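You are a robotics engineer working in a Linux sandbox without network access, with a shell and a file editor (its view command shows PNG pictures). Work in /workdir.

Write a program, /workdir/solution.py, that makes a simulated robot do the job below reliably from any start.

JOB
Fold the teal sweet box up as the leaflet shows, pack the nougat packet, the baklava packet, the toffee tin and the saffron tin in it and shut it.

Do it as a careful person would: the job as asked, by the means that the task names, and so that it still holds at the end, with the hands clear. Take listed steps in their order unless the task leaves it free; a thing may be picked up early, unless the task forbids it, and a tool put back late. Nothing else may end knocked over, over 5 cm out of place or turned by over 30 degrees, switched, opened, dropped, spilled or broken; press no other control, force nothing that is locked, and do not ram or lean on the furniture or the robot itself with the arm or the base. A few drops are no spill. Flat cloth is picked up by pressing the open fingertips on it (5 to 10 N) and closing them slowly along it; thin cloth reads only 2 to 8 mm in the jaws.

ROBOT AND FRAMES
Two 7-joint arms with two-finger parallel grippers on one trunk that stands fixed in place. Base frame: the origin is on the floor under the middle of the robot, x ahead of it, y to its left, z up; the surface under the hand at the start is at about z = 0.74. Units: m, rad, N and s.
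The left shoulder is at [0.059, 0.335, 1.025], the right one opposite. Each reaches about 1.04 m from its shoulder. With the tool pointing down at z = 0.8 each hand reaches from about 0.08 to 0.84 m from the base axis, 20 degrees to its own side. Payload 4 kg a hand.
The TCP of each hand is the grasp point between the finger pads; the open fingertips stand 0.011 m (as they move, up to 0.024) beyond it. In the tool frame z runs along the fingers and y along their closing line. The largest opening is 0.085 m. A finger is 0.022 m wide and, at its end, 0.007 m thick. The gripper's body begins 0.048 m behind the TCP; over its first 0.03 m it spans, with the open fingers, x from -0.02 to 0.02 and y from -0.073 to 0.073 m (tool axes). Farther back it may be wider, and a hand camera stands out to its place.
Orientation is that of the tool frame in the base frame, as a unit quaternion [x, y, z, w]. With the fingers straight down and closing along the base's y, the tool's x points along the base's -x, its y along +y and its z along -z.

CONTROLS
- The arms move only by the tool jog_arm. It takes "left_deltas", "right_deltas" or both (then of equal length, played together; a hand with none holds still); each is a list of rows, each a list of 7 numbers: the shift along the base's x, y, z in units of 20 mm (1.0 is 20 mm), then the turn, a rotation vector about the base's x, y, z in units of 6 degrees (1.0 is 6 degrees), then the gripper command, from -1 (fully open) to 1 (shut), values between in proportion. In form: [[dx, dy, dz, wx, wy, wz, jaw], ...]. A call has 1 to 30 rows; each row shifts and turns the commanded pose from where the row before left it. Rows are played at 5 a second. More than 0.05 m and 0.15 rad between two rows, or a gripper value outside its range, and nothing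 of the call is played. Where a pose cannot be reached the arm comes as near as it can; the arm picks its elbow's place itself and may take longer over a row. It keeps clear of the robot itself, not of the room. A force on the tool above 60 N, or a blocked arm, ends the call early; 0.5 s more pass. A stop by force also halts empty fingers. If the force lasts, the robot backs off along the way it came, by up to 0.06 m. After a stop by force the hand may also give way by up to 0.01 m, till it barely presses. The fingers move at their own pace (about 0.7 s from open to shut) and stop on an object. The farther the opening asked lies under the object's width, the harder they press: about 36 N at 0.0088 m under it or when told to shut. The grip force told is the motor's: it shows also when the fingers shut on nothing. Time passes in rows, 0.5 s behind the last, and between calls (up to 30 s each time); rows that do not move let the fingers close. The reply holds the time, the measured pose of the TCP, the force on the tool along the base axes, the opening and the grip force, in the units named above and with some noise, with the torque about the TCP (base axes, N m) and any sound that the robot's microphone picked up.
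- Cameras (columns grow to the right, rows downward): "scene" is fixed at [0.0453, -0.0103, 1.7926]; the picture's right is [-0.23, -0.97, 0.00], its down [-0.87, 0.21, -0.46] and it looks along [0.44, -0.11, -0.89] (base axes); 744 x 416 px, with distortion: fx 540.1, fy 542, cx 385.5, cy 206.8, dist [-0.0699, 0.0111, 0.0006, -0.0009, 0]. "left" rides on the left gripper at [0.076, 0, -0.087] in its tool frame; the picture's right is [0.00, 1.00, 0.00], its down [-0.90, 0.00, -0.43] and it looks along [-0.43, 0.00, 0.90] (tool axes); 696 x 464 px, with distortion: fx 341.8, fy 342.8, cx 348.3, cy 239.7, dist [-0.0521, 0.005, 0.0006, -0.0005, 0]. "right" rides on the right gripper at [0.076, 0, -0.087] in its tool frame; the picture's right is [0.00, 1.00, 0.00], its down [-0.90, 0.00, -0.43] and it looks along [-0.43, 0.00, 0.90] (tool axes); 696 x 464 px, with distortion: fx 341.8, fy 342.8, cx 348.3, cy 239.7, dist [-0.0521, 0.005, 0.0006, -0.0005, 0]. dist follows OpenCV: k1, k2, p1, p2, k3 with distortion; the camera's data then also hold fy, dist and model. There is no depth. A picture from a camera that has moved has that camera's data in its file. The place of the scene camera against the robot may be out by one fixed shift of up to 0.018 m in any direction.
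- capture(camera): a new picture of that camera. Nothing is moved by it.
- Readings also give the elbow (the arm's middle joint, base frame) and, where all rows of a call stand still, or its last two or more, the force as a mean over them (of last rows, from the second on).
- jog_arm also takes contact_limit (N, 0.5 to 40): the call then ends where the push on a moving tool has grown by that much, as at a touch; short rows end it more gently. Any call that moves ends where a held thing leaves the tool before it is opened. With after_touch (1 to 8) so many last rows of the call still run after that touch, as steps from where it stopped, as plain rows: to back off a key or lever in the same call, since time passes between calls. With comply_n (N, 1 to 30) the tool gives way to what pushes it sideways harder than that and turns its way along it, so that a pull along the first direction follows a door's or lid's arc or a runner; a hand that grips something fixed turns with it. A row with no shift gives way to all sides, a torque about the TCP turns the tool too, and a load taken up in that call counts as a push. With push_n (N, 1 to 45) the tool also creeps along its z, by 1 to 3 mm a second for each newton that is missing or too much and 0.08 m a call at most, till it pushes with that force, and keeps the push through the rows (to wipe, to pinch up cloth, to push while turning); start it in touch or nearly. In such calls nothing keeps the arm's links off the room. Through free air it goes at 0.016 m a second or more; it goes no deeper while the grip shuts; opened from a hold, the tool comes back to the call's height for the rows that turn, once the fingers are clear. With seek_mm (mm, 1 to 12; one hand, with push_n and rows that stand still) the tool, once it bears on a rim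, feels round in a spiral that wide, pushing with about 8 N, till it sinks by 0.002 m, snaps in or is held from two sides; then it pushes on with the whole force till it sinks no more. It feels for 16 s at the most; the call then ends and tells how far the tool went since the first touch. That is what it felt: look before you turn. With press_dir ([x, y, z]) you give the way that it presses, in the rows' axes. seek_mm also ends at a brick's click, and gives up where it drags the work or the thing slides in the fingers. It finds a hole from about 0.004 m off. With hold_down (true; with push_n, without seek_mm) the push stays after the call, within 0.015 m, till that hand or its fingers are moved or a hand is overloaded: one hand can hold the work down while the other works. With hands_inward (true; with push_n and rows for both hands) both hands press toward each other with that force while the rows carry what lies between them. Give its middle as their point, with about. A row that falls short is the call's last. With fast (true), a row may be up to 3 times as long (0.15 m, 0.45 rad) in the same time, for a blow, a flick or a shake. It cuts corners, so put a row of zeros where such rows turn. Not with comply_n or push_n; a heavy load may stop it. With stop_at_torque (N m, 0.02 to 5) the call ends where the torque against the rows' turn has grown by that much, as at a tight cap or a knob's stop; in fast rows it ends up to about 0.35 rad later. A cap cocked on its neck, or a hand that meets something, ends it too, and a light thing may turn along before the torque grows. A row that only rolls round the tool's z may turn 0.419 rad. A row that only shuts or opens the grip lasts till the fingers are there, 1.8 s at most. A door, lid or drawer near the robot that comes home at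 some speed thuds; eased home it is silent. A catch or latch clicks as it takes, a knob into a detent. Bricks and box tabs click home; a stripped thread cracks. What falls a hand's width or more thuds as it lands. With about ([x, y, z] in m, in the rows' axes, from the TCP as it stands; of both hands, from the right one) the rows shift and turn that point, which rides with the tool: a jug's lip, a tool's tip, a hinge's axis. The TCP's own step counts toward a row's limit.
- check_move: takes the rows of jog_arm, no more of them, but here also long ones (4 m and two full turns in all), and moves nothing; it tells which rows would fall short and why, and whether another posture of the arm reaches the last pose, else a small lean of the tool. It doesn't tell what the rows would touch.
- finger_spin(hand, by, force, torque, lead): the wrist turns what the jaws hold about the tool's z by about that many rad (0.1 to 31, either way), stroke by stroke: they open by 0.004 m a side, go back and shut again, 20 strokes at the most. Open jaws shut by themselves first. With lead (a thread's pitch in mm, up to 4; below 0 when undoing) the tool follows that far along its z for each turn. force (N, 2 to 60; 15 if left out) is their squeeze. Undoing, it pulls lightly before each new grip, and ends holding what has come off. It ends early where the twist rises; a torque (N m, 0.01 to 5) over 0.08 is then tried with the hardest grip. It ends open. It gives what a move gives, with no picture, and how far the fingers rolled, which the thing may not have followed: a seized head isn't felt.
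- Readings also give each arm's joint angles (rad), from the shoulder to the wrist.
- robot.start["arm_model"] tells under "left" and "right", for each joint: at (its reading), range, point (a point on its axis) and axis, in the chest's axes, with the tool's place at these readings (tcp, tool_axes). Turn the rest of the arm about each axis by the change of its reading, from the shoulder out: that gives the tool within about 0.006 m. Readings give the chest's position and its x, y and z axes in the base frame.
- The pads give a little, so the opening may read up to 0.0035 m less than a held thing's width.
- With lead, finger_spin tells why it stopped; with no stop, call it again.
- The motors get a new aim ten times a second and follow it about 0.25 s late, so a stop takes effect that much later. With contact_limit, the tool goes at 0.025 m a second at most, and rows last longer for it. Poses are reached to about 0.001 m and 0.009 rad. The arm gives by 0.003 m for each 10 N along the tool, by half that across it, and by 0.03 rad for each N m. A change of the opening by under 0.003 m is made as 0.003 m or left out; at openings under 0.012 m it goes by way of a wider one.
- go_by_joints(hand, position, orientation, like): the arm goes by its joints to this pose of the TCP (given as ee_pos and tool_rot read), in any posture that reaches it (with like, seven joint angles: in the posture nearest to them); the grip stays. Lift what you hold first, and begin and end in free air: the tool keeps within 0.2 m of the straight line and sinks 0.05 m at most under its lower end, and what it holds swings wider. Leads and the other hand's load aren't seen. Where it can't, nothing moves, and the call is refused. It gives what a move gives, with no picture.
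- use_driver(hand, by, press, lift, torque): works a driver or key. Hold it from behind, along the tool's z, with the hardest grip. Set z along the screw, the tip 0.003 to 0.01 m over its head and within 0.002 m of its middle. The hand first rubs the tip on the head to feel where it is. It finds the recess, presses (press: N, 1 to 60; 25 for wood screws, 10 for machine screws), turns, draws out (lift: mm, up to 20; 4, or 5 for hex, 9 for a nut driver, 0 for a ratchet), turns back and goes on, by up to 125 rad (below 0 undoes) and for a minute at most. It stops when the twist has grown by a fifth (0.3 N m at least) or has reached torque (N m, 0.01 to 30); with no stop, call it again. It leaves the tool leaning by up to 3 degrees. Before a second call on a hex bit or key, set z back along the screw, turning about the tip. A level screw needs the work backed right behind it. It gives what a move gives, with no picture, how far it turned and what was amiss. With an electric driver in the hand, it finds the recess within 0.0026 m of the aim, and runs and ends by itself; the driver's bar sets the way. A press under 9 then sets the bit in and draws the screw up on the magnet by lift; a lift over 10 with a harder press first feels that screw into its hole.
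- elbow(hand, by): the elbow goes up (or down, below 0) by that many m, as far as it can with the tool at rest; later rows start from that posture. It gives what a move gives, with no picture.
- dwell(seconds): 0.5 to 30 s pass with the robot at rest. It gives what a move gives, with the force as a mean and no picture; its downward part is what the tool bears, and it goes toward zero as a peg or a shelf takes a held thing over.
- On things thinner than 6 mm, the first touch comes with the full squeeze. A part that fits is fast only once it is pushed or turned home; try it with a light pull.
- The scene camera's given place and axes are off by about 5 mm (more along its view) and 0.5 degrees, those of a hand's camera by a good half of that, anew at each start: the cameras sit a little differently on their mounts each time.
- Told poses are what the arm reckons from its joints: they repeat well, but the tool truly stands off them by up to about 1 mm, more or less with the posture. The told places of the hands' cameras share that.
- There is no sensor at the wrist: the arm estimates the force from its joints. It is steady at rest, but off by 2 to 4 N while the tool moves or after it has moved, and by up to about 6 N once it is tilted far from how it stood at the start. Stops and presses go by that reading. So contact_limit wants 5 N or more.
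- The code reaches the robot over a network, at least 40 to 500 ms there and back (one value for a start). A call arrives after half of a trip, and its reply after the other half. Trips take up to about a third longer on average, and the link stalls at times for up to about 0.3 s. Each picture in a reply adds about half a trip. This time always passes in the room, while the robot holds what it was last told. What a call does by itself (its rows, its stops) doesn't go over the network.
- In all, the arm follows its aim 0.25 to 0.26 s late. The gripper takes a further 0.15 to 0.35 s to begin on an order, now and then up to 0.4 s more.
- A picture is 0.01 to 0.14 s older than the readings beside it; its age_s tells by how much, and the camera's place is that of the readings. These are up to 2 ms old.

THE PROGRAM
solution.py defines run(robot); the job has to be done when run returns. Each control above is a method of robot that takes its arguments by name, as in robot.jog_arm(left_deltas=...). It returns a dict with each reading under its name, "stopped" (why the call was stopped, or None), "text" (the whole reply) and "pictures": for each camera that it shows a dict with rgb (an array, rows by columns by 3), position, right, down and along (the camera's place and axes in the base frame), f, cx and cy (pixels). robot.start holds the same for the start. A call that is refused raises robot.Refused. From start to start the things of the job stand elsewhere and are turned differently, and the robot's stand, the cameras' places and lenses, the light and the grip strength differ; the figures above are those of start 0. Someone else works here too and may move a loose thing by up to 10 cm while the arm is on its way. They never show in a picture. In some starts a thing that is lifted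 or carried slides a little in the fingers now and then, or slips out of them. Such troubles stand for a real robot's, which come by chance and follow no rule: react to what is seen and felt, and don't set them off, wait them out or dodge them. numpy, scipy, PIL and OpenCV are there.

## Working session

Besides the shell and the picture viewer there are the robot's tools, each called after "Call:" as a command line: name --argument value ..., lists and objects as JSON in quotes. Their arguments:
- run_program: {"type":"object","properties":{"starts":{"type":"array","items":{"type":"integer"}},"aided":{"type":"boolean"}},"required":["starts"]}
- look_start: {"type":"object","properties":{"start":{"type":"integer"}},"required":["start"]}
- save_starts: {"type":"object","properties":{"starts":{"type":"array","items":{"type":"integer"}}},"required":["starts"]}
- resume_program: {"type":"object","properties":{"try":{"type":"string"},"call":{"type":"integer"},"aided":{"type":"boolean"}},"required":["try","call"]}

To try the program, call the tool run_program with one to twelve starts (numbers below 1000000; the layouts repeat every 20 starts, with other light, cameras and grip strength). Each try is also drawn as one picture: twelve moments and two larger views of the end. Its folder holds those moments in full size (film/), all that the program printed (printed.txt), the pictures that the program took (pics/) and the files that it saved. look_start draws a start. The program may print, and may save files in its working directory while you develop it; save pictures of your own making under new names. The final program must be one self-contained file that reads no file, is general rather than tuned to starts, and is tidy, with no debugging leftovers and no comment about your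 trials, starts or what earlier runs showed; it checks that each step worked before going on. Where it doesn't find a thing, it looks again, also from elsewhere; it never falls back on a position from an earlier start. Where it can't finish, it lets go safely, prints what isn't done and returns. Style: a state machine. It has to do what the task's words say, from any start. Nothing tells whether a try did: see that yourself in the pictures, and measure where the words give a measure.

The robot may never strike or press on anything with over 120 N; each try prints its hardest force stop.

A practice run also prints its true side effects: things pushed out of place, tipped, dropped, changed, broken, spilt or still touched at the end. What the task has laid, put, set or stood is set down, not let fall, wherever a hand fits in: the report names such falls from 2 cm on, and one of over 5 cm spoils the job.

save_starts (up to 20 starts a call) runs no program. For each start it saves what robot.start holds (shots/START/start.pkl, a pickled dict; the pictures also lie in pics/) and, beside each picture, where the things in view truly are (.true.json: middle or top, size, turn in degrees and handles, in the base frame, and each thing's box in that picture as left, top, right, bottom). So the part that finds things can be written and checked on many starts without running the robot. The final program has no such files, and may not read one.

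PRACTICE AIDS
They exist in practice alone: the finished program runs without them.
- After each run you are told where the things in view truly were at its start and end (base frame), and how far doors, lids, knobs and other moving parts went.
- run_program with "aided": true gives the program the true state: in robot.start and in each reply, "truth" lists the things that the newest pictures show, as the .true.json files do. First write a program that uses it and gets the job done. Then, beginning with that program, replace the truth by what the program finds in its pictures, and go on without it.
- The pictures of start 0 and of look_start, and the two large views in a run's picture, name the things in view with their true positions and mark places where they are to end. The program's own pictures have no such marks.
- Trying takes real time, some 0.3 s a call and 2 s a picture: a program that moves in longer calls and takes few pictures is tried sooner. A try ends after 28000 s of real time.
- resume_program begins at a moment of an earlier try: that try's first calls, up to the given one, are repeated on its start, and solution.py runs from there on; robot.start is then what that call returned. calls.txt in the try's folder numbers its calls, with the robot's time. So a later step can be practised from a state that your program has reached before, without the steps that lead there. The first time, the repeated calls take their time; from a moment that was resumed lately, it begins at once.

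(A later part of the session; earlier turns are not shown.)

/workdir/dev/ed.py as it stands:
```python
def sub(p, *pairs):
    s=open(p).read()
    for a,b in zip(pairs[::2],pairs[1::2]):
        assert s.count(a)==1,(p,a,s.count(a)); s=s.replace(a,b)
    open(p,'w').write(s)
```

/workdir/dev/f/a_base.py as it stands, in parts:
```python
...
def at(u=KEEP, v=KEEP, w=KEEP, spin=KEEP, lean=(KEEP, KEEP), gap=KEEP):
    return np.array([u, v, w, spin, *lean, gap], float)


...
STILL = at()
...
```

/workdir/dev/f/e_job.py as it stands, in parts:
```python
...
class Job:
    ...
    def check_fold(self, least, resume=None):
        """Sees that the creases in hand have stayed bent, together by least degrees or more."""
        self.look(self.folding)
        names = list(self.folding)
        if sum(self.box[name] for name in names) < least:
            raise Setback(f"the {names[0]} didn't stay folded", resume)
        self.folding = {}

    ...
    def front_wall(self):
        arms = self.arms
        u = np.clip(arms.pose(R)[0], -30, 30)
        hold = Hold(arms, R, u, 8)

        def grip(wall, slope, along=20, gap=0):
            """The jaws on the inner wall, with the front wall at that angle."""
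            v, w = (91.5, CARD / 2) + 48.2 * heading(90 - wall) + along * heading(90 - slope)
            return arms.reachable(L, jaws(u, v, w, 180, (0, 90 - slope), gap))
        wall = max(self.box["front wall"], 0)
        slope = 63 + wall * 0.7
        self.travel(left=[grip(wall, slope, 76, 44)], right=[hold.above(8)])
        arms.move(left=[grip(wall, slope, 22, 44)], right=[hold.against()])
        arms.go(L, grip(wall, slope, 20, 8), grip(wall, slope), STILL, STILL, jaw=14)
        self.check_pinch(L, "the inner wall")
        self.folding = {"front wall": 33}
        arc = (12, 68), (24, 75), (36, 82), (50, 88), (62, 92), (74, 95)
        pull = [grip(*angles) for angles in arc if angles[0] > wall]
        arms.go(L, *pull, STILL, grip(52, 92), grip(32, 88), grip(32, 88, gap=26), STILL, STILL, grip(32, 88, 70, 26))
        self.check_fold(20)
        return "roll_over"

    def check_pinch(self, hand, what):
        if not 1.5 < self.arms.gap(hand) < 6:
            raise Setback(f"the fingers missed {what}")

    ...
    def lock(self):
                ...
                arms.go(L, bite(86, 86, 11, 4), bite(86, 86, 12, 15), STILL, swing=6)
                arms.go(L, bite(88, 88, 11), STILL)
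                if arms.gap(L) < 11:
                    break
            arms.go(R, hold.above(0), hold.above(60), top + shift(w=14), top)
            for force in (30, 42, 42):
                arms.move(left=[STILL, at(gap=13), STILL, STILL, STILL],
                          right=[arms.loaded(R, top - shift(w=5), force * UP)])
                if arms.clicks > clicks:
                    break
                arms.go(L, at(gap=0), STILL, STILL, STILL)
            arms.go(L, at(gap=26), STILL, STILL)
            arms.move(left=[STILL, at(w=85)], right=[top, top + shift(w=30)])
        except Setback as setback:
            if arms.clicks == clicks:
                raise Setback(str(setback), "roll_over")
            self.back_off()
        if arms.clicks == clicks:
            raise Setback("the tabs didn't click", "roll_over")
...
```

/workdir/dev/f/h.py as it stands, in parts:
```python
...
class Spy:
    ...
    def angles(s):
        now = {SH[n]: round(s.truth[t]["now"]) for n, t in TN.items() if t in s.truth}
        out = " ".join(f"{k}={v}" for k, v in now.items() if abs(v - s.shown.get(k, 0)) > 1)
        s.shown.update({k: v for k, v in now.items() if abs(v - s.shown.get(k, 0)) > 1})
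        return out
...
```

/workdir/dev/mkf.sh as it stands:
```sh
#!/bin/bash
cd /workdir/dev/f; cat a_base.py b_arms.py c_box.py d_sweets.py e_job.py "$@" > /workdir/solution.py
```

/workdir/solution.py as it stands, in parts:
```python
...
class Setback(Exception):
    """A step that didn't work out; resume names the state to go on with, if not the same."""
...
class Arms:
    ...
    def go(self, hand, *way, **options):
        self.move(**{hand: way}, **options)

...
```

```bash
cd /workdir/dev; for d in ../runs/03[5-7]* ../runs/05[25]*; do echo -n "$(basename $d) "; awk '/== lock/{p=1} /== back_ears/{p=0} p' $d/log.txt | grep -A1 "click" | cut -c1-150 | tr '\n' '|' | sed 's/  */ /g'; echo; done; ls ../runs/055_start1019; cat f/b_arms.py
```

```text
035_start40  NOTE heard: click, click| 95 t149 lock l 56,87,14 d1,-1,1 F3,-2,5 g9.7/30 wt=81 iw=100|
035_start43  NOTE heard: click, click| 98 t150 lock l 54,88,13 d-1,0,0 F0,-1,1 g13.3/0 r -55,87,52 d6,7,24 F0,-2,33 wt=90 iw=90|
035_start45  NOTE heard: click, click| 95 t138 lock l 55,87,13 d0,-1,0 F3,2,2 g9.1/23 wt=81 iw=100|
035_start46  NOTE heard: click, click| 96 t149 lock l 55,88,14 d0,0,0 F0,0,-1 g13.2/0 r -55,87,50 d4,5,19 F-1,1,24 wt=91 iw=88|
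035_start49  NOTE heard: click, click| 104 t157 lock l 56,88,14 d1,0,0 F2,3,-1 g9.7/34 wt=82 iw=99|
035_start53  NOTE heard: click, click| 96 t177 lock l 54,88,13 d-1,0,0 F1,-2,0 g13.2/0 r -55,87,51 d7,6,23 F1,0,21 wt=90 iw=89|
036_start41  NOTE heard: click, click| 94 t141 lock l 56,88,16 d1,0,3 F1,-1,4 g9.5/33 wt=80 iw=100|
036_start42  NOTE heard: click, click| 103 t151 lock l 55,88,15 d0,0,1 F0,-2,-1 g9.6/22 wt=81 iw=100|
036_start47  NOTE heard: click, click| 96 t155 lock l 54,88,12 d-1,0,0 F0,1,-1 g13.2/0 r -56,86,50 d6,4,21 F0,2,25 wt=90 iw=89|
036_start48  NOTE heard: click, click| 98 t151 lock l 55,88,13 d0,0,0 F-1,2,2 g13.3/0 r -54,86,51 d9,5,25 F2,0,32 wt=89 iw=91|
036_start51  NOTE heard: click, click| 96 t145 lock l 55,88,15 d0,0,2 F-1,1,1 g13.2/0 r -56,87,52 d5,4,19 F1,1,25 wt=86 iw=93|
036_start52  NOTE heard: click, click| 96 t141 lock l 55,88,13 d0,0,0 F0,2,0 g13.2/0 r -55,87,52 d7,4,20 F0,1,23 wt=89 iw=90|
036_start58 
036_start59  NOTE heard: click, click| 98 t164 lock l 54,88,15 d-1,0,2 F-2,-1,1 g12.8/0 r -55,87,52 d9,6,26 F1,0,34 wt=90 iw=91 ns=89|
037_start60  NOTE heard: click, click| 98 t141 lock l 54,88,14 d-1,0,0 F0,-1,0 g13.3/0 r -56,87,50 d6,5,21 F1,0,30 wt=89 iw=91 Fs=89|
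037_start63  NOTE heard: click, click| 98 t147 lock l 55,88,13 d0,0,0 F-1,-1,0 g12.8/0 r -55,87,51 d7,6,24 F-1,-1,34 wt=90 iw=91|
037_start64  NOTE heard: click, click| 95 t159 lock r -53,89,60 d1,1,1 F-1,-1,0 |
037_start65  NOTE heard: click, click| 96 t140 lock l 55,88,13 d0,0,0 F2,0,0 g13.6/0 r -55,87,52 d7,6,25 F2,0,22 wt=91 iw=89|
037_start66  NOTE heard: click, click| 97 t130 lock l 55,88,13 d0,0,0 F1,-1,1 g13.7/0 r -55,87,51 d5,6,20 F-2,1,25 wt=91 iw=88|
037_start69  NOTE heard: click, click| 98 t149 lock l 55,88,14 d0,0,1 F-1,-3,-1 g13.3/0 r -56,88,51 d6,10,31 F1,1,32 wt=90 iw=90 ns=89 Fs=89|
037_start70  NOTE heard: click, click| 96 t160 lock l 55,88,14 d0,0,0 F-1,-1,0 g13.2/0 r -55,86,50 d6,4,19 F0,1,22 wt=89 iw=90|
037_start73  NOTE heard: click, click| 96 t149 lock l 54,88,13 d-1,0,0 F1,-1,-2 g13.3/0 r -55,87,51 d7,5,23 F1,2,21 wt=90 iw=90|
037_start74  NOTE heard: click, click| 100 t163 lock l 56,87,16 d1,-1,3 F1,2,6 g9.6/24 wt=80 iw=100|
037_start75 Setback in locking the inner wall: the tabs didn't click| 113 t196 back_off l 73,88,174 d0,0,1 F1,0,-1 g26.4/0 r -86,60,169 d-1,-1,0 F0,1,1 |--| NOTE heard: click, click| 146 t247 lock l 56,86,15 d1,-2,2 F0,-7,6 g9.7/21 wt=81 iw=100 ns=89 Fs=89|
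037_start76  NOTE heard: click, click| 98 t183 lock l 55,88,15 d0,0,2 F1,1,0 g12.8/0 r -55,86,49 d8,5,25 F-2,0,30 wt=89 iw=91 ns=89 Fs=89|
037_start77  NOTE heard: click, click| 94 t132 lock l 56,87,15 d1,-1,2 F3,-2,2 g9.6/25 wt=81 iw=100|
052_start100  NOTE heard: click, click| 98 t140 lock l 55,87,13 d0,-1,0 F-2,0,0 g13.2/0 r -54,87,51 d8,6,23 F0,-1,32 wt=90 iw=91 Fs=89|
052_start1001  NOTE heard: click, click| 96 t136 lock l 55,89,12 d0,1,0 F1,-1,-2 g13.2/0 r -55,86,51 d6,3,17 F-1,-2,23 wt=90 iw=89|
052_start1003 
052_start1013  NOTE heard: click, click| 96 t157 lock l 54,88,13 d-1,0,0 F0,-1,0 g13.2/0 r -55,87,51 d7,5,23 F2,-4,20 wt=89 iw=90|
052_start1015  NOTE heard: click, click| 97 t144 lock l 55,88,15 d0,0,1 F0,0,1 g13.3/0 r -54,87,52 d6,6,20 F2,-1,26 wt=90 iw=90|
052_start1026  NOTE heard: click, click| 97 t158 lock l 55,88,13 d0,0,0 F0,1,2 g13.3/0 r -55,87,51 d4,6,19 F-1,-1,26 wt=90 iw=89|
052_start1038  NOTE heard: click, click| 97 t156 lock l 54,88,14 d-1,0,0 F1,-1,-1 g13.3/0 r -55,87,52 d5,6,20 F1,-1,23 wt=91 iw=88|
052_start104  NOTE heard: click, click| 96 t138 lock l 54,88,14 d-1,0,1 F2,-1,0 g13.2/1 r -54,88,52 d5,5,17 F-1,0,23 wt=91 iw=88|
052_start105  NOTE heard: click, click| 97 t159 lock l 55,88,14 d0,0,1 F-1,-1,1 g13.2/0 r -55,86,51 d7,5,24 F2,0,21 wt=90 iw=90|
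052_start1050  NOTE heard: click, click| 99 t158 lock l 54,87,13 d-1,-1,0 F2,0,0 g13.2/0 r -55,88,52 d9,8,30 F2,0,32 wt=90 iw=90 Fs=89|
052_start107  NOTE heard: click, click| 96 t140 lock l 54,88,12 d-1,0,0 F-1,-3,0 g13.5/1 r -55,86,51 d7,4,22 F-2,1,23 wt=91 iw=89|
052_start109  NOTE heard: click, click| 98 t192 lock l 55,89,14 d0,1,1 F0,-1,-1 g13.1/0 r -55,86,51 d7,9,31 F0,-2,33 wt=91 iw=90 ns=89|
055_start1002  NOTE heard: click, click| 108 t177 lock l 54,89,13 d-1,1,0 F0,0,0 g13.7/0 r -55,86,50 d8,6,24 F0,-2,33 wt=90 iw=91|
055_start1003  NOTE heard: click, click| 110 t182 lock l 55,88,14 d0,0,1 F0,-1,2 g13.2/0 r -54,86,51 d7,6,23 F1,0,34 wt=90 iw=91 ns=89 Fs=89|
055_start1008  NOTE heard: click, click| 116 t158 lock l 54,88,14 d-1,0,1 F0,1,-1 g13.3/0 r -56,86,51 d8,5,24 F-1,0,31 wt=90 iw=91|
055_start1010  NOTE heard: click, click| 106 t146 lock l 54,88,13 d-1,0,0 F0,-2,1 g13.1/0 r -55,87,51 d6,5,20 F0,1,20 wt=89 iw=91|
055_start1011  NOTE heard: click, click| 116 t182 lock l 55,88,13 d0,0,0 F2,1,2 g13.3/0 r -55,86,51 d9,6,26 F3,1,32 wt=89 iw=91|
055_start1012  NOTE heard: click, click| 112 t182 lock l 54,87,14 d-1,-1,1 F0,2,-2 g13.2/0 r -55,86,51 d9,5,27 F1,1,32 wt=89 iw=91 Fs=89|
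055_start1013  NOTE heard: click, click| 106 t162 lock l 55,88,14 d0,0,1 F1,-1,0 g13.2/0 r -56,87,51 d6,5,23 F2,-3,21 wt=89 iw=90|
055_start1017  NOTE heard: click, click| 104 t132 lock l 56,86,16 d1,-2,2 F2,-3,4 g9.6/30 wt=81 iw=100|
055_start1019  NOTE heard: click, click| 106 t140 lock l 54,88,13 d-1,0,0 F1,-2,0 g13.6/1 r -55,87,52 d6,4,18 F0,1,23 wt=82 iw=97|
055_start63 
055_start74  NOTE heard: click, click| 107 t160 lock l 55,87,15 d0,-1,2 F0,1,3 g9.6/25 wt=81 iw=99|
055_start76  NOTE heard: click, click| 116 t197 lock l 54,88,14 d-1,0,1 F0,1,0 g13.2/0 r -56,86,50 d8,5,26 F0,1,30 wt=87 iw=93 ns=89 Fs=89|
calls.txt
film
film.png
log.txt
looks.pkl
pics
printed.txt
solution.py

class Setback(Exception):
    """A step that didn't work out; resume names the state to go on with, if not the same."""

    def __init__(self, why, resume=None):
        super().__init__(why)
        self.resume = resume


# --------------------------------------------------------------- moving the arms

class Arms:
    """Moves both hands through poses of the box frame."""

    def __init__(self, robot):
        self.robot, self.readings = robot, robot.start
        self.frame = Frame(0, 0, 0, 0)
        self.clicks = 0
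        self.carried = None   # the hand that holds a sweet, and where it took it
        self.aims = {}
        for hand in HANDS:
            self.take_over(hand)

    def take_over(self, hand):
        """Aims the hand at where it is; its last joint tells which way round it has turned."""
        spin = SIGN[hand] * np.degrees(2.5 - self.readings[hand + "_joint angles"][6])
        self.aims[hand] = at(spin=spin, gap=min(self.gap(hand), 85))
        self.sync(hand)

    def call(self, control, **arguments):
        try:
            self.readings = control(**arguments)
        except self.robot.Refused as refusal:
            raise Setback(f"the robot refused: {refusal}")
        self.clicks += self.readings["text"].count("click")

    def measured(self, hand):
        """The hand's pose in the base frame."""
        axes = Rotation.from_quat(self.readings[hand + "_tool_rot"]).as_matrix()
        back = -axes[:, 2]
        aside = np.hypot(*back[:2])
        lean = back[:2] / max(aside, 1e-9) * np.degrees(np.arctan2(aside, back[2]))
        spun = turn([-lean[1], lean[0], 0]).T @ axes @ DOWN
        spin = np.degrees(np.arctan2(spun[1, 0], spun[0, 0]))
        spin += 360 * np.round((self.aims[hand][3] - spin) / 360)
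        tip = np.array(self.readings[hand + "_ee_pos"]) * 1000 - TIP * back
        return at(*tip, spin, lean, self.readings[hand + "_finger_gap"] * 1000)

    def sync(self, hand):
        self.aims[hand][:6] = self.measured(hand)[:6]

    def pose(self, hand):
        return self.frame.from_base(self.measured(hand))

    def aim(self, hand):
        return self.frame.from_base(self.aims[hand])

    def give(self, hand):
        """How far a load holds the tip off its aim."""
        return self.pose(hand)[:3] - self.aim(hand)[:3]

    def gap(self, hand):
        return self.readings[hand + "_finger_gap"] * 1000

    @staticmethod
    def row(start, end):
        before, after = attitude(start), attitude(end)
        travel = end[:3] - start[:3] - TIP * (after - before)[:, 2]
        rotation = np.degrees(Rotation.from_matrix(after @ before.T).as_rotvec())
        return [float(x) for x in (*(travel / 20), *(rotation / 6), np.clip(1 - end[6] / 42.5, -1, 1))]

    def spread(self, ways, step, swing, jaw):
        """The hands' poses row by row; step, swing and jaw limit a row's shift, turn and change of gap."""
        poses = {hand: [self.aim(hand)] for hand in ways}
        for i in range(max(map(len, ways.values()))):
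            goals, rows = {}, 1
            for hand, way in ways.items():
                goal = way[i] if i < len(way) else STILL
                goals[hand] = np.where(np.isnan(goal), poses[hand][-1], goal)
                change = goals[hand] - poses[hand][-1]
                spin, tilt = abs(change[3]), np.hypot(*change[4:6])
                need = max((np.linalg.norm(change[:3]) + 0.43 * tilt) / step,
                           (np.hypot(spin, tilt) + 0.4 * min(spin, tilt)) / swing, abs(change[6]) / jaw)
                rows = max(rows, int(np.ceil(need - 1e-6)))
            for hand, goal in goals.items():
                poses[hand] += list(np.linspace(poses[hand][-1], goal, rows + 1)[1:])
        return poses

    def move(self, left=(), right=(), step=44, swing=8, jaw=99, **options):
        """Plays the hands' waypoints in step with each other."""
        poses = self.spread({hand: way for hand, way in zip(HANDS, (left, right)) if len(way)}, step, swing, jaw)
        for i in range(0, max(map(len, poses.values())) - 1, 30):
            parts = {hand: [self.frame.to_base(pose) for pose in way[i:i + 31]] for hand, way in poses.items()}
            deltas = {hand + "_deltas": list(map(self.row, part, part[1:])) for hand, part in parts.items()}
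            self.call(self.robot.jog_arm, **deltas, **options)
            self.aims.update({hand: part[-1] for hand, part in parts.items()})
            stopped, aims = self.readings["stopped"], {hand: self.aim(hand) for hand in HANDS}
            if not stopped and "out of reach" not in self.readings["text"]:
                continue
            for hand in HANDS if stopped else poses:
                self.sync(hand)
            if stopped and "contact_limit" in options:
                return
            let_go = re.search(r"row (\d+).*held thing left", stopped or "")
            if let_go and not self.carried:
                # Shut fingers that only push a panel count as holding it, so the rest is played on.
                rest = {hand: poses.get(hand, [])[i + max(int(let_go[1]), 1):] or [aims[hand]] for hand in HANDS}
                return self.move(**rest, step=step, swing=swing, **options)
            raise Setback(stopped or "a pose is out of reach")

    def go(self, hand, *way, **options):
        self.move(**{hand: way}, **options)

    def untwist(self, hand):
        """A shoulder or wrist that stands the other way round soon meets a joint's end: brings the arm out of that."""
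        joints = self.readings[hand + "_joint angles"]
        if max(abs(joints[0]), abs(joints[4])) > 1.5:
            self.call(self.robot.go_by_joints, hand=hand, position=list(self.readings[hand + "_ee_pos"]),
                      orientation=list(self.readings[hand + "_tool_rot"]), like=USUAL_POSTURE)
            self.take_over(hand)

    def raise_elbows(self, *hands):
        """With the elbows up, the arms keep clear of each other over the box."""
        for hand in hands:
            self.call(self.robot.elbow, hand=hand, by=0.3)
            self.sync(hand)

    def stretch(self, hand, pose):
        """The distance from the shoulder to the wrist at that pose."""
        pose = self.frame.to_base(at(*pose[:3], 0, pose[4:6], 0))
        return np.linalg.norm(pose[:3] - WRIST * attitude(pose)[:, 2] - SHOULDER[hand])

    def reachable(self, hand, pose, least=300, most_lean=0):
        """The pose, leant toward or away from the robot as far as its reach asks."""
        pose = pose.copy()
        while self.stretch(hand, pose) > 720 and pose[4] > -40:
            pose[4] -= 1
        while self.stretch(hand, pose) < least and pose[4] < most_lean:
            pose[4] += 1
        return pose

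    def leant_aside(self, hand, pose, most_lean):
        """The pose, leant toward the hand's own side as far as its reach asks."""
        pose = pose.copy()
        while self.stretch(hand, pose) > 712 and SIGN[hand] * pose[5] < most_lean:
            pose[5] += SIGN[hand]
        return pose

    def compliance(self, hand, pose):
        """How many mm the tip gives for each N on it."""
        dx, dy = (self.frame.point(pose[:3]) - SHOULDER[hand])[:2] / 1000
        return np.array([[0.58, 0, 0.5 * dx], [0, 0.58, 0.4 * dy], [0.5 * dx, 0.4 * dy, 0.3 + dx * dx + dy * dy]])

    def loaded(self, hand, pose, force):
        """The aim that leaves the tip at pose under this force on it."""
        return pose - shift(*self.compliance(hand, pose) @ force)


def jaws(u, v, w, spin, lean, gap):
    """The pose that has the open fingertips on either side of (u, v, w)."""
    pose = at(u, v, w, spin, lean, gap)
    pose[:3] += attitude(pose)[:, 2] * (57.1 - np.sqrt(57.1 ** 2 - max(gap / 2 - 4.9, 0) ** 2))
    return pose


def standing(u, v, floor, spin, lean, gap):
    """The jaws about (u, v), with their lowest corner just off the floor."""
    x, y, _ = np.abs(attitude(at(spin=spin, lean=lean))[2])
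    return jaws(u, v, floor + 2.5 + 11 * x + (gap / 2 + 7) * y, spin, lean, gap)


def room(pose, points):
    """How near the fingers, the body or the camera of a hand that comes down to that pose get to the points."""
    x, y, z = ((points - pose[:3]) @ attitude(pose)).T
    parts = ((0, 11, pose[6] / 2 + 5, 5, 0), (0, 25, 0, 73, 60), (60, 55, 0, 40, 75))
    gaps = [(abs(x - mid_x) - half_x, abs(abs(y) - mid_y) - half_y, z + back)
            for mid_x, half_x, mid_y, half_y, back in parts]
    return np.linalg.norm(np.maximum(gaps, 0), axis=1).min()


class Hold:
    """A shut hand that presses the box on the mat, leaning away from the other hand."""

    def __init__(self, arms, hand, u, v, lean=24, force=32, height=CARD):
        self.arms, self.hand = arms, hand
        self.pose = arms.reachable(hand, at(u, v, 0, SIGN[hand] * 270, (-8, SIGN[hand] * lean), 0), 480, 8)
        self.pose[2] = height + 11 * sind(lean) + 6 * abs(sind(self.pose[4]))
        self.force = min(force, 25 / arms.compliance(hand, self.pose)[2, 2])

    def above(self, w):
        return self.pose + shift(w=w)

    def against(self, push=(0, 0)):
        return self.arms.loaded(self.hand, self.pose, np.array([*push, self.force]))


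class Edge:
    """Poses of a fingertip that works on the free edge of a panel, length from its crease."""

    def __init__(self, arms, hand, crease, out, length, spin, half=11, overhang=1):
        self.arms, self.hand, self.length, self.spin = arms, hand, length, spin
        self.out, self.crease = np.array([*out, 0], float), np.array([*crease, 0], float)
        landing = self.crease + self.out * (length + half + 6)
        self.lean = arms.reachable(hand, at(*landing, spin, -self.out[:2] * overhang))[4:6]
        tilt = -np.dot(self.lean, out)
        self.half = half * cosd(tilt) + CARD * np.tan(np.radians(tilt))
        self.crease[2] = half * sind(tilt)

    def at(self, distance, w, gap=0):
        """The finger with its leading face that far outside the crease."""
        return at(*(self.crease + self.out * (distance + self.half) + UP * w), self.spin, self.lean, gap)

    def arc(self, angle, push, down=0):
        """The finger pushing along the panel at that angle, so that friction carries the edge."""
        along, across = self.out * cosd(angle) + UP * sind(angle), UP * cosd(angle) - self.out * sind(angle)
        pose = self.at(self.length * cosd(angle), self.length * sind(angle))
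        return self.arms.loaded(self.hand, pose, push * along - min(2, angle / 6) * across + down * UP)

    def rocked(self, pose, twist, roll):
        """The pose with the fingers a little apart, twisted so that one of them bears, and rolled along the edge."""
        change = at(*(self.out * 19 * abs(sind(twist)) + UP * roll / 3), twist, np.cross(UP, self.out)[:2] * roll, 24)
        return pose + change
```

```bash
cd /workdir/dev; for d in ../runs/03[5-7]* ../runs/05[25]*; do echo -n "$(basename $d | sed 's/_start/:/') $(grep -o ' wt=[0-9]*' $d/log.txt | tail -1) | "; done; echo; cat ed.py; cat fake2.py | head -60; cat f/a_base.py; cat f/d_sweets.py
```

```text
035:40  wt=94 | 035:43  wt=92 | 035:45  wt=93 | 035:46  wt=91 | 035:49  wt=93 | 035:53  wt=92 | 036:41  wt=90 | 036:42  wt=90 | 036:47  wt=90 | 036:48  wt=89 | 036:51  wt=86 | 036:52  wt=89 | 036:58  wt=20 | 036:59  wt=92 | 037:60  wt=89 | 037:63  wt=90 | 037:64  wt=93 | 037:65  wt=91 | 037:66  wt=91 | 037:69  wt=92 | 037:70  wt=89 | 037:73  wt=90 | 037:74  wt=94 | 037:75  wt=91 | 037:76  wt=89 | 037:77  wt=92 | 052:100  wt=90 | 052:1001  wt=90 | 052:1003  wt=6 | 052:1013  wt=89 | 052:1015  wt=90 | 052:1026  wt=90 | 052:1038  wt=91 | 052:104  wt=91 | 052:105  wt=90 | 052:1050  wt=90 | 052:107  wt=91 | 052:109  wt=93 | 055:1002  wt=90 | 055:1003  wt=90 | 055:1008  wt=90 | 055:1010  wt=89 | 055:1011  wt=89 | 055:1012  wt=89 | 055:1013  wt=89 | 055:1017  wt=91 | 055:1019  wt=82 | 055:63  wt=10 | 055:74  wt=93 | 055:76  wt=88 | 
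def sub(p, *pairs):
    s=open(p).read()
    for a,b in zip(pairs[::2],pairs[1::2]):
        assert s.count(a)==1,(p,a,s.count(a)); s=s.replace(a,b)
    open(p,'w').write(s)
"""Dry run with stubbed vision and contact: checks row limits and Python errors."""
import sys, os, importlib.util, numpy as np
src=open('/workdir/dev/fake.py').read(); exec(src[:src.index("os.chdir")])
os.chdir('/workdir/tmp')
for k in sys.argv[1:]:
    sp = importlib.util.spec_from_file_location('sol', '/workdir/solution.py'); m = importlib.util.module_from_spec(sp); sp.loader.exec_module(m)
    f = Fake(int(k)); T={t['name']:t for t in f.start['truth']}
    def follow(self, views, expected):
        t=T['teal sweet box']; self.state[:4]=t['centre'][0]*1000,t['centre'][1]*1000,744,t['yaw']%360-180
        for n,a in expected.items(): self[n]=a
        return True
    m.Box.follow=follow; m.Box.search=lambda *a:None; m.Job.views=lambda s,c=m.CAMERAS:[f.capture(x) and None for x in c]; m.Box.grey_balance=lambda *a:None; m.Sweet.match=lambda s,v,spot,*a:(np.array([*spot,0]),0.5)
    give=m.Arms.give; m.Arms.give=lambda s,h: (lambda p:np.array([np.sign(p[0])*9*(abs(p[0])>100),9*np.sign(p[1]),0]))(s.pose(h))
    m.Job.check_pinch=lambda *a:None; m.Job.holds=lambda *a:True
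    def find(s,*a): t=T[s.name]; s.place=s.place if np.size(a[2])==1 and a[2]<100 else np.array([t['centre'][0]*1000,t['centre'][1]*1000,764,t['yaw']]); s.n=getattr(s,'n',0)+1; return True
    m.Sweet.find=find
    land=m.Job.land
    def land2(s,*a):
        s.box.end_calibration(); land(s,*a); a[0].crease[2]+=4
    m.Job.land=land2
    mv=m.Arms.move
    def mv2(s,*a,**k):
        mv(s,*a,**k); [ST.append((round(s.stretch(h,s.aim(h))),h[0],sys._getframe(2).f_code.co_name,round(s.aim(h)[3]))) for h in m.HANDS]; s.clicks+=abs(s.gap('left')-13)<0.1
    m.Arms.move=mv2
    ST=[]; m.run(f); print(k, 'ok', f.r['clock'], f.calls, min(ST), max(ST))
    if os.path.exists('log.txt'): print(''.join(l for l in open('log.txt') if not l.startswith(' ') or 'File' in l or 'Error' in l or '-v' in os.environ.get('V','')))
"""Folds the teal sweet box, packs the four sweets in it and shuts it.

Lengths are in mm and angles in degrees. The box frame has its origin under the
middle of the box's base: u points away from the robot, v toward the box's front
wall (the robot's left) and w up. A hand's pose is the array
[u, v, w, spin, lean_u, lean_v, gap] and refers to the tip of the shut fingers.
"""
import re

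import cv2
import numpy as np
from scipy.spatial.transform import Rotation

L, R = HANDS = ("left", "right")
SIGN = {L: 1, R: -1}
SHOULDER = {L: np.array([59.0, 335, 1025]), R: np.array([59.0, -335, 1025])}
USUAL_POSTURE = [0, 0.5, -0.5, 1.45, 0.3, 1.35, 2.4]   # joint angles (rad), with the elbow up
UP = np.array([0, 0, 1.0])
DOWN = np.diag([-1.0, 1.0, -1.0])
TIP = 24.5      # from the TCP to the tip of the shut fingers
WRIST = 334     # from that tip to the wrist
CARD = 3.0      # thickness of the card
KEEP = np.nan   # leaves a value of a pose as it is


def sind(a):
    return np.sin(np.radians(a))


def cosd(a):
    return np.cos(np.radians(a))


def turn(rotvec):
    return cv2.Rodrigues(np.radians(np.array(rotvec, float)))[0]


def at(u=KEEP, v=KEEP, w=KEEP, spin=KEEP, lean=(KEEP, KEEP), gap=KEEP):
    return np.array([u, v, w, spin, *lean, gap], float)


def shift(u=0, v=0, w=0, gap=0):
    return at(u, v, w, 0, (0, 0), gap)


STILL = at()


def attitude(pose):
    return turn([-pose[5], pose[4], 0]) @ turn([0, 0, pose[3]]) @ DOWN


class Frame:
    """A level frame, given by its place and its turn in the base frame."""

    def __init__(self, x, y, z, yaw):
        self.origin, self.yaw, self.axes = np.array([x, y, z], float), yaw, turn([0, 0, yaw])

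    def point(self, p):
        return np.asarray(p, float) @ self.axes.T + self.origin

    def local(self, p):
        return (np.asarray(p, float) - self.origin) @ self.axes

    def to_base(self, q):
        return at(*self.point(q[:3]), q[3] + self.yaw, self.axes[:2, :2] @ q[4:6], q[6])

    def from_base(self, q):
        return at(*self.local(q[:3]), q[3] - self.yaw, q[4:6] @ self.axes[:2, :2], q[6])



# ------------------------------------------------------------- seeing the sweets

# name -> size, how much a colour is that of its top, and its place (u, v) in the box
SWEETS = {
    "nougat packet": ((85, 42, 20), lambda r, g, b: (g - np.maximum(r, b) - 0.005) / 0.08, (35, -35)),
    "baklava packet": ((75, 46, 20), lambda r, g, b: (np.minimum(r - b, r - 2 * g + b) - 0.05) / 0.2, (-35, -36)),
    "toffee tin": ((52, 52, 19), lambda r, g, b: (np.minimum(r, 1.2 * g) - b - 0.25) / 0.2, (37, 42)),
    "saffron tin": ((52, 52, 19), lambda r, g, b: (np.minimum(b - r, r - g) - 0.01) / 0.08, (-37, 39)),
}
WHITE_BACKED = "nougat packet"   # the others have their colour on all sides


def difference(one, other, shade):
    """How unlike two colours are, from 0 to 1; shade is the weight of their brightness."""
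    a, b = one.mean(-1) + 20, other.mean(-1) + 20
    change = np.linalg.norm((one + 20) / a[..., None] - (other + 20) / b[..., None], axis=-1)
    change += shade * np.abs(a - b) / (a + b)
    return change / (change + 0.18)


class Sweet:
    """A packet or tin. Its place is the middle (x, y, z) of its top and its yaw, in the base frame."""

    def __init__(self, name):
        self.name, (self.size, self.tint, self.slot) = name, SWEETS[name]
        self.round = self.size[0] == self.size[1]
        if self.round:
            angles = np.arange(0, 360, 10)
            outward = np.stack([cosd(angles), sind(angles)], 1)
            points = outward * self.size[0] / 2
        else:
            points, outward = rim(np.array(mirrored([(1, -1), (1, 1)])) * self.size[:2] / 2)
        self.points, self.outward = (np.pad(p[outward.any(1)], ((0, 0), (0, 1))) for p in (points, outward))
        self.place = None     # as last seen
        self.ruled_out = []   # places where a close look didn't show it

    def rim(self):
        """Points round its top, where it was last seen."""
        return Frame(*self.place).point(self.points)

    def cue(self, view, tumbled):
        """How much each pixel has the colour of the sweet's top or, if it has tumbled, of any side, from 0 to 1."""
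        red, green, blue = cv2.split(cv2.GaussianBlur(view.rgb, (0, 0), 0.8) * view.balance)
        bright = cv2.max(red, cv2.max(green, blue)) + 25
        teal = cv2.dilate((view.tealness > 0.16).astype(np.uint8), np.ones((3, 3), np.uint8))
        cue = self.tint(red / bright, green / bright, blue / bright)
        if tumbled and self.name == WHITE_BACKED:
            pale = cv2.min(red, cv2.min(green, blue))
            cue = np.maximum(cue, 2 * (pale / (cv2.medianBlur(view.rgb[..., 1].astype(np.uint8), 151) + 1.0) - 1.05))
        return (np.clip(cue, 0, 1) * (1 - teal)).astype(np.float32)

    def spots(self, views, middle, half, tumbled=False):
        """The likeliest places within half of middle, and how likely: patches of the colour on a plain ground."""
        step, colour, pattern, seen, half = 4, 0, 0, 0, half * np.ones(2)
        for view in views:
            visible = view.plan((view.hidden == 0).astype(np.float32), middle, half + 80, step)
            grey = np.log(view.plan(view.rgb[..., 1], middle, half + 80, step) + 30)
            colour += view.plan(self.cue(view, tumbled), middle, half + 80, step) * visible
            pattern += (np.abs(grey - cv2.medianBlur(grey, 5)) > 0.04) * visible
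            seen += visible
        colour, pattern = colour / np.maximum(seen, 1), pattern / np.maximum(seen, 1)

        def ring(image):
            return 1.7 * cv2.blur(image, (39, 39)) - 0.7 * cv2.blur(image, (25, 25))
        plain = np.clip(1.6 - 4 * ring(pattern), 0, 1)
        match = ((cv2.GaussianBlur(colour, (0, 0), 3.6) - 2 * ring(colour)) * plain)[20:-20, 20:-20].copy()
        spots = []
        for _ in range(3):
            i, j = np.unravel_index(match.argmax(), match.shape)
            if match[i, j] > 0.04:
                spots.append((middle + (i * step - half[0], j * step - half[1], 0), match[i, j]))
            cv2.circle(match, (int(j), int(i)), 15, 0, -1)
        return spots

    def tumbled_spot(self, views, middle, half):
        """Where the sweet likeliest is within half of middle, whichever side is up, or None."""
        spots = self.spots(views, middle, half, True)
        return spots[0][0] if spots and spots[0][1] > 0.08 else None

    def contrast(self, views, places, blur):
        """For each place, how clearly the pictures show the sweet's outline there, with a plain ground beyond it."""
        cos, sin = cosd(places[:, 3:]), sind(places[:, 3:])

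        def turned(p):
            return np.stack([p[:, 0] * cos - p[:, 1] * sin, p[:, 0] * sin + p[:, 1] * cos, p[:, 2] * cos], -1)
        top, outward = turned(self.points) + places[:, None, :3], turned(self.outward)
        clear = seen = 0
        for view in views:
            margin = max(blur, 1.3 * np.linalg.norm(view.place - top[0, 0]) / view.focal[0])
            edge = top - self.size[2] * UP * (np.sum((view.place - top) * outward, -1, keepdims=True) > 0)
            probes = (edge, -margin), (edge, margin), (edge, margin + 6), (top, -margin), (top, margin)
            pixels = [view.project(points + off * outward)[0] for points, off in probes]
            inner, outer, beyond, on_top, off_top = (view.sample(view.rgb, p) for p in pixels)
            visible = view.sample(view.hidden, pixels[1], 1) == 0
            score = 0.7 * (difference(inner, outer, 1.5) - difference(outer, beyond, 0))
            score += 0.3 * difference(on_top, off_top, 1.5)
            clear, seen = clear + (score * visible).mean(1), seen + visible.mean(1)
        return clear / np.maximum(seen, 0.6)

    def match(self, views, spot, yaws=range(-90, 90, 9)):
        """The place about that spot where the outline fits best, and how well it fits."""
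        best, stages = np.array([[*spot, 0]]), (
            (4, 3, [0], yaws), (1, 1.5, (-2, 0, 2), (-4, 0, 4)), (1, 0.75, [0], (-2, 0, 2)))
        for count, step, rises, turns in stages:
            shifts = np.arange(-count, count + 1) * step
            grid = np.stack(np.meshgrid(shifts, shifts, rises, [0] if self.round else turns), -1)
            places = (best[:, None] + grid.reshape(-1, 4)).reshape(-1, 4)
            fits = self.contrast(views, places, max(0.75 * step, 1.2))
            best = places[np.argsort(-fits)[:12]]
        return best[0], fits.max()

    def suits(self, views, place):
        """Whether the top at that place may be this sweet's: glare can bleach it, but not give it another's colour."""
        points = Frame(*place).point(np.vstack([self.points * share for share in (0.2, 0.4, 0.6, 0.8)]))
        colours = []
        for view in views:
            pixels = view.project(points)[0][None]
            colours += list(view.sample(view.rgb, pixels)[view.sample(view.hidden, pixels, 1) == 0] * view.balance)
        if not colours:
            return False
        colour = np.mean(colours, 0)
        tints = {name: tint(*colour / (colour.max() + 25)) for name, (_, tint, _) in SWEETS.items()}
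        return max(tints.values()) <= max(tints[self.name], 0.1)

    def candidates(self, views, middle, half, floor):
        spots = self.spots(views, np.array([*middle[:2], floor + self.size[2]]), half)
        if self.place is not None:
            spots.append(((*self.place[:2], floor + self.size[2]), 0.15))
        return [(*self.match(views, spot), colour) for spot, colour in spots]

    def find(self, views, middle, half, floor):
        """Looks for the sweet, lying at the height floor within half of middle; gives its outline's fit, or 0."""
        found = [(fit * colour ** 0.3, fit, place) for place, fit, colour in self.candidates(views, middle, half, floor)
                 if self.suits(views, place)
                 and all(np.linalg.norm((place - other)[:2]) > 25 for other in self.ruled_out)]
        score, fit, place = max(found, key=lambda result: result[0], default=(0, 0, None))
        if score <= 0.21:
            return 0
        self.place = place
        return fit
```

```bash
cd /workdir/dev; python3 - <<'E'
from ed import sub
sub('f/e_job.py',
"""        pull = [grip(*angles) for angles in arc if angles[0] > wall]
        arms.go(L, *pull, STILL, grip(52, 92), grip(32, 88), grip(32, 88, gap=26), STILL, STILL, grip(32, 88, 70, 26))
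        self.check_fold(20)
""",
"""        arms.go(L, *[grip(*angles) for angles in arc if angles[0] > wall], STILL)
        self.check_pinch(L, "the inner wall")
        arms.go(L, grip(52, 92), grip(32, 88), grip(32, 88, gap=26), STILL, STILL, grip(32, 88, 70, 26))
        self.check_fold(10)
""",
"""            raise Setback(f"the fingers missed {what}")""",
"""            raise Setback(f"the fingers don't hold {what}")""",
"""                if arms.clicks > clicks:
                    break
                arms.go(L, at(gap=0)""",
"""                if arms.clicks > clicks and force > 30:
                    break
                arms.go(L, at(gap=0)""")
E
./mkf.sh; python3 fake2.py 0 5 9 2>&1 | tail -5; ./mkf.sh h.py
```

```text
spins [np.float64(0.0827941736495437), np.float64(0.0827941736495437)]
== roll_over call 0 t0
== lock call 19 t34
The box is folded, packed and shut.
```

```bash
cd /workdir/dev; rm -f /workdir/tmp/log.txt; ./mkf.sh; python3 fake2.py 0 5 9 2>&1 | tail -8; ./mkf.sh h.py; cat sm.py
```

```text
The box is folded, packed and shut.
0 ok 383.5 153 (291, 'r', 'land2', -180) (690, 'l', 'approach', 180)
The box is folded, packed and shut.
5 ok 381.9 153 (409, 'l', 'approach', 180) (725, 'l', 'run', 180)
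The box is folded, packed and shut.
9 ok 381.0 153 (312, 'l', 'approach', 180) (709, 'r', 'let_go', -90)
"""Compact summary of a run's logs."""
import sys,glob,re
runs=sorted(glob.glob('/workdir/runs/*')); n=sys.argv[1] if len(sys.argv)>1 else runs[-1].split('/')[-1][:3]
for d in sorted(glob.glob(f'/workdir/runs/{n}_*')):
    try: L=open(d+'/log.txt').read().split('\n')
    except FileNotFoundError: print(d,'no log'); continue
    print('##',d.split('/')[-1]); st=''; A={}; last=''; marks=[]
    for l in L:
        if l.startswith('=='): st=l.split()[1]; marks.append(f"{st[:6]}@{l.split()[3]}")
        elif re.match(r' \d+ t',l): last=l.split()[0]; A.update(dict(re.findall(r'(\w+)=(-?\d+)',l)))
        elif l.startswith('  LOOK'):
            e=re.search(r'err (\S+)',l); bad=[m for m in re.findall(r'(\w+):(-?\d+)/(-?\d+)',l) if m[0] not in('wt','iw') and abs(int(m[1])-int(m[2]))>12]
            if 'ok=False' in l or e and max(abs(float(x)) for x in e[1].split(','))>3.2 and st!='survey' or bad and st not in('roll_over','lift_lid','back_wall'): print('   ',st,l.strip()[:150])
        elif l.startswith('  FIND'):
            e=re.search(r'\*e(\S+)',l)
            if st=='pack' and (' False ' in l or e and max(abs(float(x)) for x in e[1].split(','))>4.5): print('   ',l.strip()[:150])
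        elif l.strip(): print('   ',st,last,l.strip().replace('; the commanded pose is now the measured one','')[:140])
    if '-m' in sys.argv: print('   ',*marks)
    print('    END',' '.join(f'{k}={v}' for k,v in A.items()))
```

Call:
run_program --starts '[63,1019,1020,1021,1022,1024,1025,1027,1028,1029,1034,1036]' --aided true

```text
start 63: the program ran to its end; ended at 488 s after 319 calls; force stops 0; side effects: none; picture: runs/056_start63/film.png
truly, at the start (base frame, m): teal sweet box middle [0.461, 0.033, 0.745], turned 180.0 degrees; nougat packet middle [0.528, 0.402, 0.752], turned 55.0 degrees; teal sweet box inside top [0.461, 0.031, 0.747], turned 180.0 degrees; baklava packet middle [0.358, -0.402, 0.754], turned -55.0 degrees; toffee tin middle [0.428, 0.268, 0.753], turned 12.0 degrees; saffron tin middle [0.56, -0.407, 0.753], turned 102.0 degrees; teal sweet box lid middle [0.461, -0.193, 0.745], turned to 0.0 degrees (shut 90.0, open 0.0); teal sweet box right lid wing middle [0.35, -0.196, 0.745], turned to 0.0 degrees (shut 90.0, open 0.0); teal sweet box back wall middle [0.461, -0.083, 0.745], turned to -0.0 degrees (shut 90.0, open 0.0); teal sweet box front wall middle [0.461, 0.149, 0.745], turned to -0.0 degrees (shut 90.0, open 0.0); teal sweet box wall top middle [0.461, 0.176, 0.745], turned to -0.0 degrees (shut 90.0, open 0.0); teal sweet box inner wall middle [0.461, 0.203, 0.745], turned to 0.0 degrees (shut 90.0, open 0.0); teal sweet box right back ear middle [0.34, -0.082, 0.745], turned to 0.0 degrees (shut 90.0, open 0.0); teal sweet box right front ear middle [0.341, 0.151, 0.745], turned to -0.0 degrees (shut 90.0, open 0.0); teal sweet box lid flap middle [0.46, -0.299, 0.745], turned to 0.0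 degrees (shut 90.0, open 0.0); teal sweet box left lid wing middle [0.571, -0.197, 0.745], turned to 0.0 degrees (shut 90.0, open 0.0)
truly, at the end (base frame, m): teal sweet box middle [0.463, 0.034, 0.745], turned 180.0 degrees; teal sweet box inside top [0.463, 0.032, 0.747], turned 180.0 degrees; teal sweet box wall top middle [0.463, 0.123, 0.794], turned to 90.2 degrees (shut 90.0, open 0.0); teal sweet box front wall middle [0.463, 0.126, 0.77], turned to 89.4 degrees (shut 90.0, open 0.0); teal sweet box inner wall middle [0.463, 0.119, 0.77], turned to 88.9 degrees (shut 90.0, open 0.0); teal sweet box lid flap middle [0.463, 0.114, 0.77], turned to 86.0 degrees (shut 90.0, open 0.0); teal sweet box back wall middle [0.463, -0.059, 0.77], turned to 87.4 degrees (shut 90.0, open 0.0); teal sweet box left back ear middle [0.533, -0.054, 0.77], turned to 89.5 degrees (shut 90.0, open 0.0); teal sweet box lid middle [0.463, 0.027, 0.792], turned to 93.7 degrees (shut 90.0, open 0.0); teal sweet box left side middle [0.56, 0.034, 0.77], turned to 89.4 degrees (shut 90.0, open 0.0); teal sweet box left lid wing middle [0.556, 0.03, 0.773], turned to 87.7 degrees (shut 90.0, open 0.0); grey work mat middle [0.461, -0.027, 0.742], turned -90.0 degrees; teal sweet box right lid wing middle [0.371, 0.03, 0.773], turned to 87.7 degrees (shut 90.0, open 0.0); teal sweet box right side middle [0.367, 0.034, 0.77], turned to 89.4 degrees (shut 90.0, open 0.0); box leaflet middle [0.777, -0.055, 0.873], turned -89.0 degrees
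truly, parts that move: teal sweet box lid turns from 90 (shut) to 0 (open) degrees: 0 at the start, -2.9 to 93.7 on the way, 93.7 at the end; teal sweet box right lid wing turns from 90 (shut) to 0 (open) degrees: 0 at the start, 0 to 90.1 on the way, 87.7 at the end; teal sweet box back wall turns from 90 (shut) to 0 (open) degrees: -0 at the start, -0.4 to 90.5 on the way, 87.4 at the end; teal sweet box front wall turns from 90 (shut) to 0 (open) degrees: -0 at the start, -0 to 91.6 on the way, 89.4 at the end; teal sweet box wall top turns from 90 (shut) to 0 (open) degrees: -0 at the start, -0 to 91.6 on the way, 90.2 at the end; teal sweet box inner wall turns from 90 (shut) to 0 (open) degrees: 0 at the start, 0 to 121.6 on the way, 88.9 at the end; teal sweet box right back ear turns from 90 (shut) to 0 (open) degrees: 0 at the start, 0 to 172 on the way, 89.3 at the end; teal sweet box right front ear turns from 90 (shut) to 0 (open) degrees: -0 at the start, -0 to 170 on the way, 89.6 at the end

start 1019: the program ran to its end; ended at 445 s after 297 calls; force stops 0; side effects: none; picture: runs/056_start1019/film.png
truly, at the start (base frame, m): teal sweet box middle [0.559, -0.014, 0.745], turned -179.0 degrees; nougat packet middle [0.409, 0.192, 0.754], turned 167.0 degrees; teal sweet box inside top [0.559, -0.016, 0.747], turned -179.0 degrees; baklava packet middle [0.658, -0.493, 0.752], turned -65.0 degrees; toffee tin middle [0.439, 0.324, 0.752], turned 132.0 degrees; saffron tin middle [0.482, -0.533, 0.749], turned -57.0 degrees; teal sweet box front wall middle [0.557, 0.102, 0.745], turned to -0.0 degrees (shut 90.0, open 0.0); teal sweet box wall top middle [0.557, 0.129, 0.745], turned to -0.0 degrees (shut 90.0, open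 0.0); teal sweet box inner wall middle [0.556, 0.156, 0.745], turned to 0.0 degrees (shut 90.0, open 0.0); teal sweet box right front ear middle [0.437, 0.101, 0.745], turned to -0.0 degrees (shut 90.0, open 0.0); teal sweet box left front ear middle [0.678, 0.106, 0.745], turned to -0.0 degrees (shut 90.0, open 0.0); teal sweet box right side middle [0.439, -0.016, 0.745], turned to 0.0 degrees (shut 90.0, open 0.0); teal sweet box left side middle [0.68, -0.012, 0.745], turned to 0.0 degrees (shut 90.0, open 0.0); grey work mat middle [0.56, -0.074, 0.742], turned -89.0 degrees; teal sweet box right lid wing middle [0.453, -0.245, 0.745], turned to 0.0 degrees (shut 90.0, open 0.0); teal sweet box lid flap middle [0.565, -0.346, 0.745], turned to 0.0 degrees (shut 90.0, open 0.0)
truly, at the end (base frame, m): teal sweet box middle [0.562, -0.013, 0.745], turned -179.0 degrees; teal sweet box inside top [0.562, -0.015, 0.747], turned -179.0 degrees; teal sweet box wall top middle [0.561, 0.075, 0.794], turned to 90.1 degrees (shut 90.0, open 0.0); teal sweet box front wall middle [0.561, 0.078, 0.77], turned to 89.4 degrees (shut 90.0, open 0.0); teal sweet box inner wall middle [0.561, 0.071, 0.77], turned to 89.1 degrees (shut 90.0, open 0.0); teal sweet box lid flap middle [0.561, 0.067, 0.77], turned to 85.9 degrees (shut 90.0, open 0.0); teal sweet box back wall middle [0.564, -0.106, 0.77], turned to 87.4 degrees (shut 90.0, open 0.0); teal sweet box left back ear middle [0.633, -0.101, 0.77], turned to 89.5 degrees (shut 90.0, open 0.0); teal sweet box lid middle [0.562, -0.02, 0.792], turned to 93.8 degrees (shut 90.0, open 0.0); teal sweet box left side middle [0.659, -0.012, 0.77], turned to 89.4 degrees (shut 90.0, open 0.0); grey work mat middle [0.56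, -0.074, 0.742], turned -89.0 degrees; teal sweet box left lid wing middle [0.655, -0.016, 0.773], turned to 87.8 degrees (shut 90.0, open 0.0); teal sweet box right lid wing middle [0.47, -0.019, 0.773], turned to 87.8 degrees (shut 90.0, open 0.0); teal sweet box right side middle [0.466, -0.015, 0.77], turned to 89.4 degrees (shut 90.0, open 0.0); box leaflet middle [0.876, -0.107, 0.873], turned -93.0 degrees
truly, parts that move: teal sweet box front wall turns from 90 (shut) to 0 (open) degrees: -0 at the start, -0 to 90.9 on the way, 89.4 at the end; teal sweet box wall top turns from 90 (shut) to 0 (open) degrees: -0 at the start, -0 to 91.5 on the way, 90.1 at the end; teal sweet box inner wall turns from 90 (shut) to 0 (open) degrees: 0 at the start, 0 to 119.6 on the way, 89.1 at the end; teal sweet box right front ear turns from 90 (shut) to 0 (open) degrees: -0 at the start, -0 to 171.8 on the way, 89.6 at the end; teal sweet box left front ear turns from 90 (shut) to 0 (open) degrees: -0 at the start, -0 to 167.2 on the way, 89.6 at the end; teal sweet box right side turns from 90 (shut) to 0 (open) degrees: 0 at the start, 0 to 89.5 on the way, 89.4 at the end; teal sweet box left side turns from 90 (shut) to 0 (open) degrees: 0 at the start, 0 to 90.2 on the way, 89.4 at the end; teal sweet box right lid wing turns from 90 (shut) to 0 (open) degrees: 0 at the start, 0 to 90.4 on the way, 87.8 at the end

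start 1020: the program ran to its end; ended at 603 s after 321 calls; force stops 0; side effects: none; picture: runs/056_start1020/film.png
truly, at the start (base frame, m): teal sweet box middle [0.493, -0.027, 0.745], turned 178.0 degrees; nougat packet middle [0.588, 0.276, 0.754], turned -2.0 degrees; teal sweet box inside top [0.493, -0.029, 0.747], turned 178.0 degrees; baklava packet middle [0.361, -0.489, 0.753], turned -121.0 degrees; toffee tin middle [0.412, 0.365, 0.749], turned 15.0 degrees; saffron tin middle [0.612, -0.437, 0.753], turned -108.0 degrees; teal sweet box left lid wing middle [0.596, -0.26, 0.745], turned to 0.0 degrees (shut 90.0, open 0.0); teal sweet box lid middle [0.485, -0.254, 0.745], turned to 0.0 degrees (shut 90.0, open 0.0); teal sweet box lid flap middle [0.482, -0.359, 0.745], turned to 0.0 degrees (shut 90.0, open 0.0); teal sweet box left back ear middle [0.609, -0.146, 0.745], turned to 0.0 degrees (shut 90.0, open 0.0); teal sweet box back wall middle [0.489, -0.143, 0.745], turned to -0.0 degrees (shut 90.0, open 0.0); teal sweet box right lid wing middle [0.375, -0.253, 0.745], turned to 0.0 degrees (shut 90.0, open 0.0); grey work mat middle [0.491, -0.087, 0.742], turned -92.0 degrees; box leaflet middle [0.794, -0.11, 0.873], turned -91.0 degrees; teal sweet box right back ear middle [0.369, -0.139, 0.745], turned to 0.0 degrees (shut 90.0, open 0.0); teal sweet box inner wall middle [0.498, 0.143, 0.745], turned to 0.0 degrees (shut 90.0, open 0.0)
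truly, at the end (base frame, m): teal sweet box middle [0.495, -0.028, 0.745], turned 179.0 degrees; teal sweet box inside top [0.495, -0.03, 0.747], turned 179.0 degrees; teal sweet box wall top middle [0.498, 0.061, 0.793], turned to 94.4 degrees (shut 90.0, open 0.0); teal sweet box front wall middle [0.498, 0.064, 0.77], turned to 89.4 degrees (shut 90.0, open 0.0); teal sweet box inner wall middle [0.498, 0.057, 0.769], turned to 84.8 degrees (shut 90.0, open 0.0); teal sweet box lid flap middle [0.497, 0.052, 0.769], turned to 85.5 degrees (shut 90.0, open 0.0); teal sweet box back wall middle [0.493, -0.121, 0.77], turned to 87.4 degrees (shut 90.0, open 0.0); teal sweet box left back ear middle [0.563, -0.118, 0.77], turned to 89.4 degrees (shut 90.0, open 0.0); teal sweet box lid middle [0.495, -0.035, 0.791], turned to 94.2 degrees (shut 90.0, open 0.0); teal sweet box left side middle [0.592, -0.03, 0.77], turned to 89.7 degrees (shut 90.0, open 0.0); grey work mat middle [0.491, -0.087, 0.742], turned -92.0 degrees; teal sweet box left lid wing middle [0.588, -0.035, 0.772], turned to 87.8 degrees (shut 90.0, open 0.0); teal sweet box right lid wing middle [0.403, -0.03, 0.772], turned to 87.8 degrees (shut 90.0, open 0.0); teal sweet box right side middle [0.399, -0.025, 0.77], turned to 89.7 degrees (shut 90.0, open 0.0); box leaflet middle [0.794, -0.11, 0.873], turned -91.0 degrees
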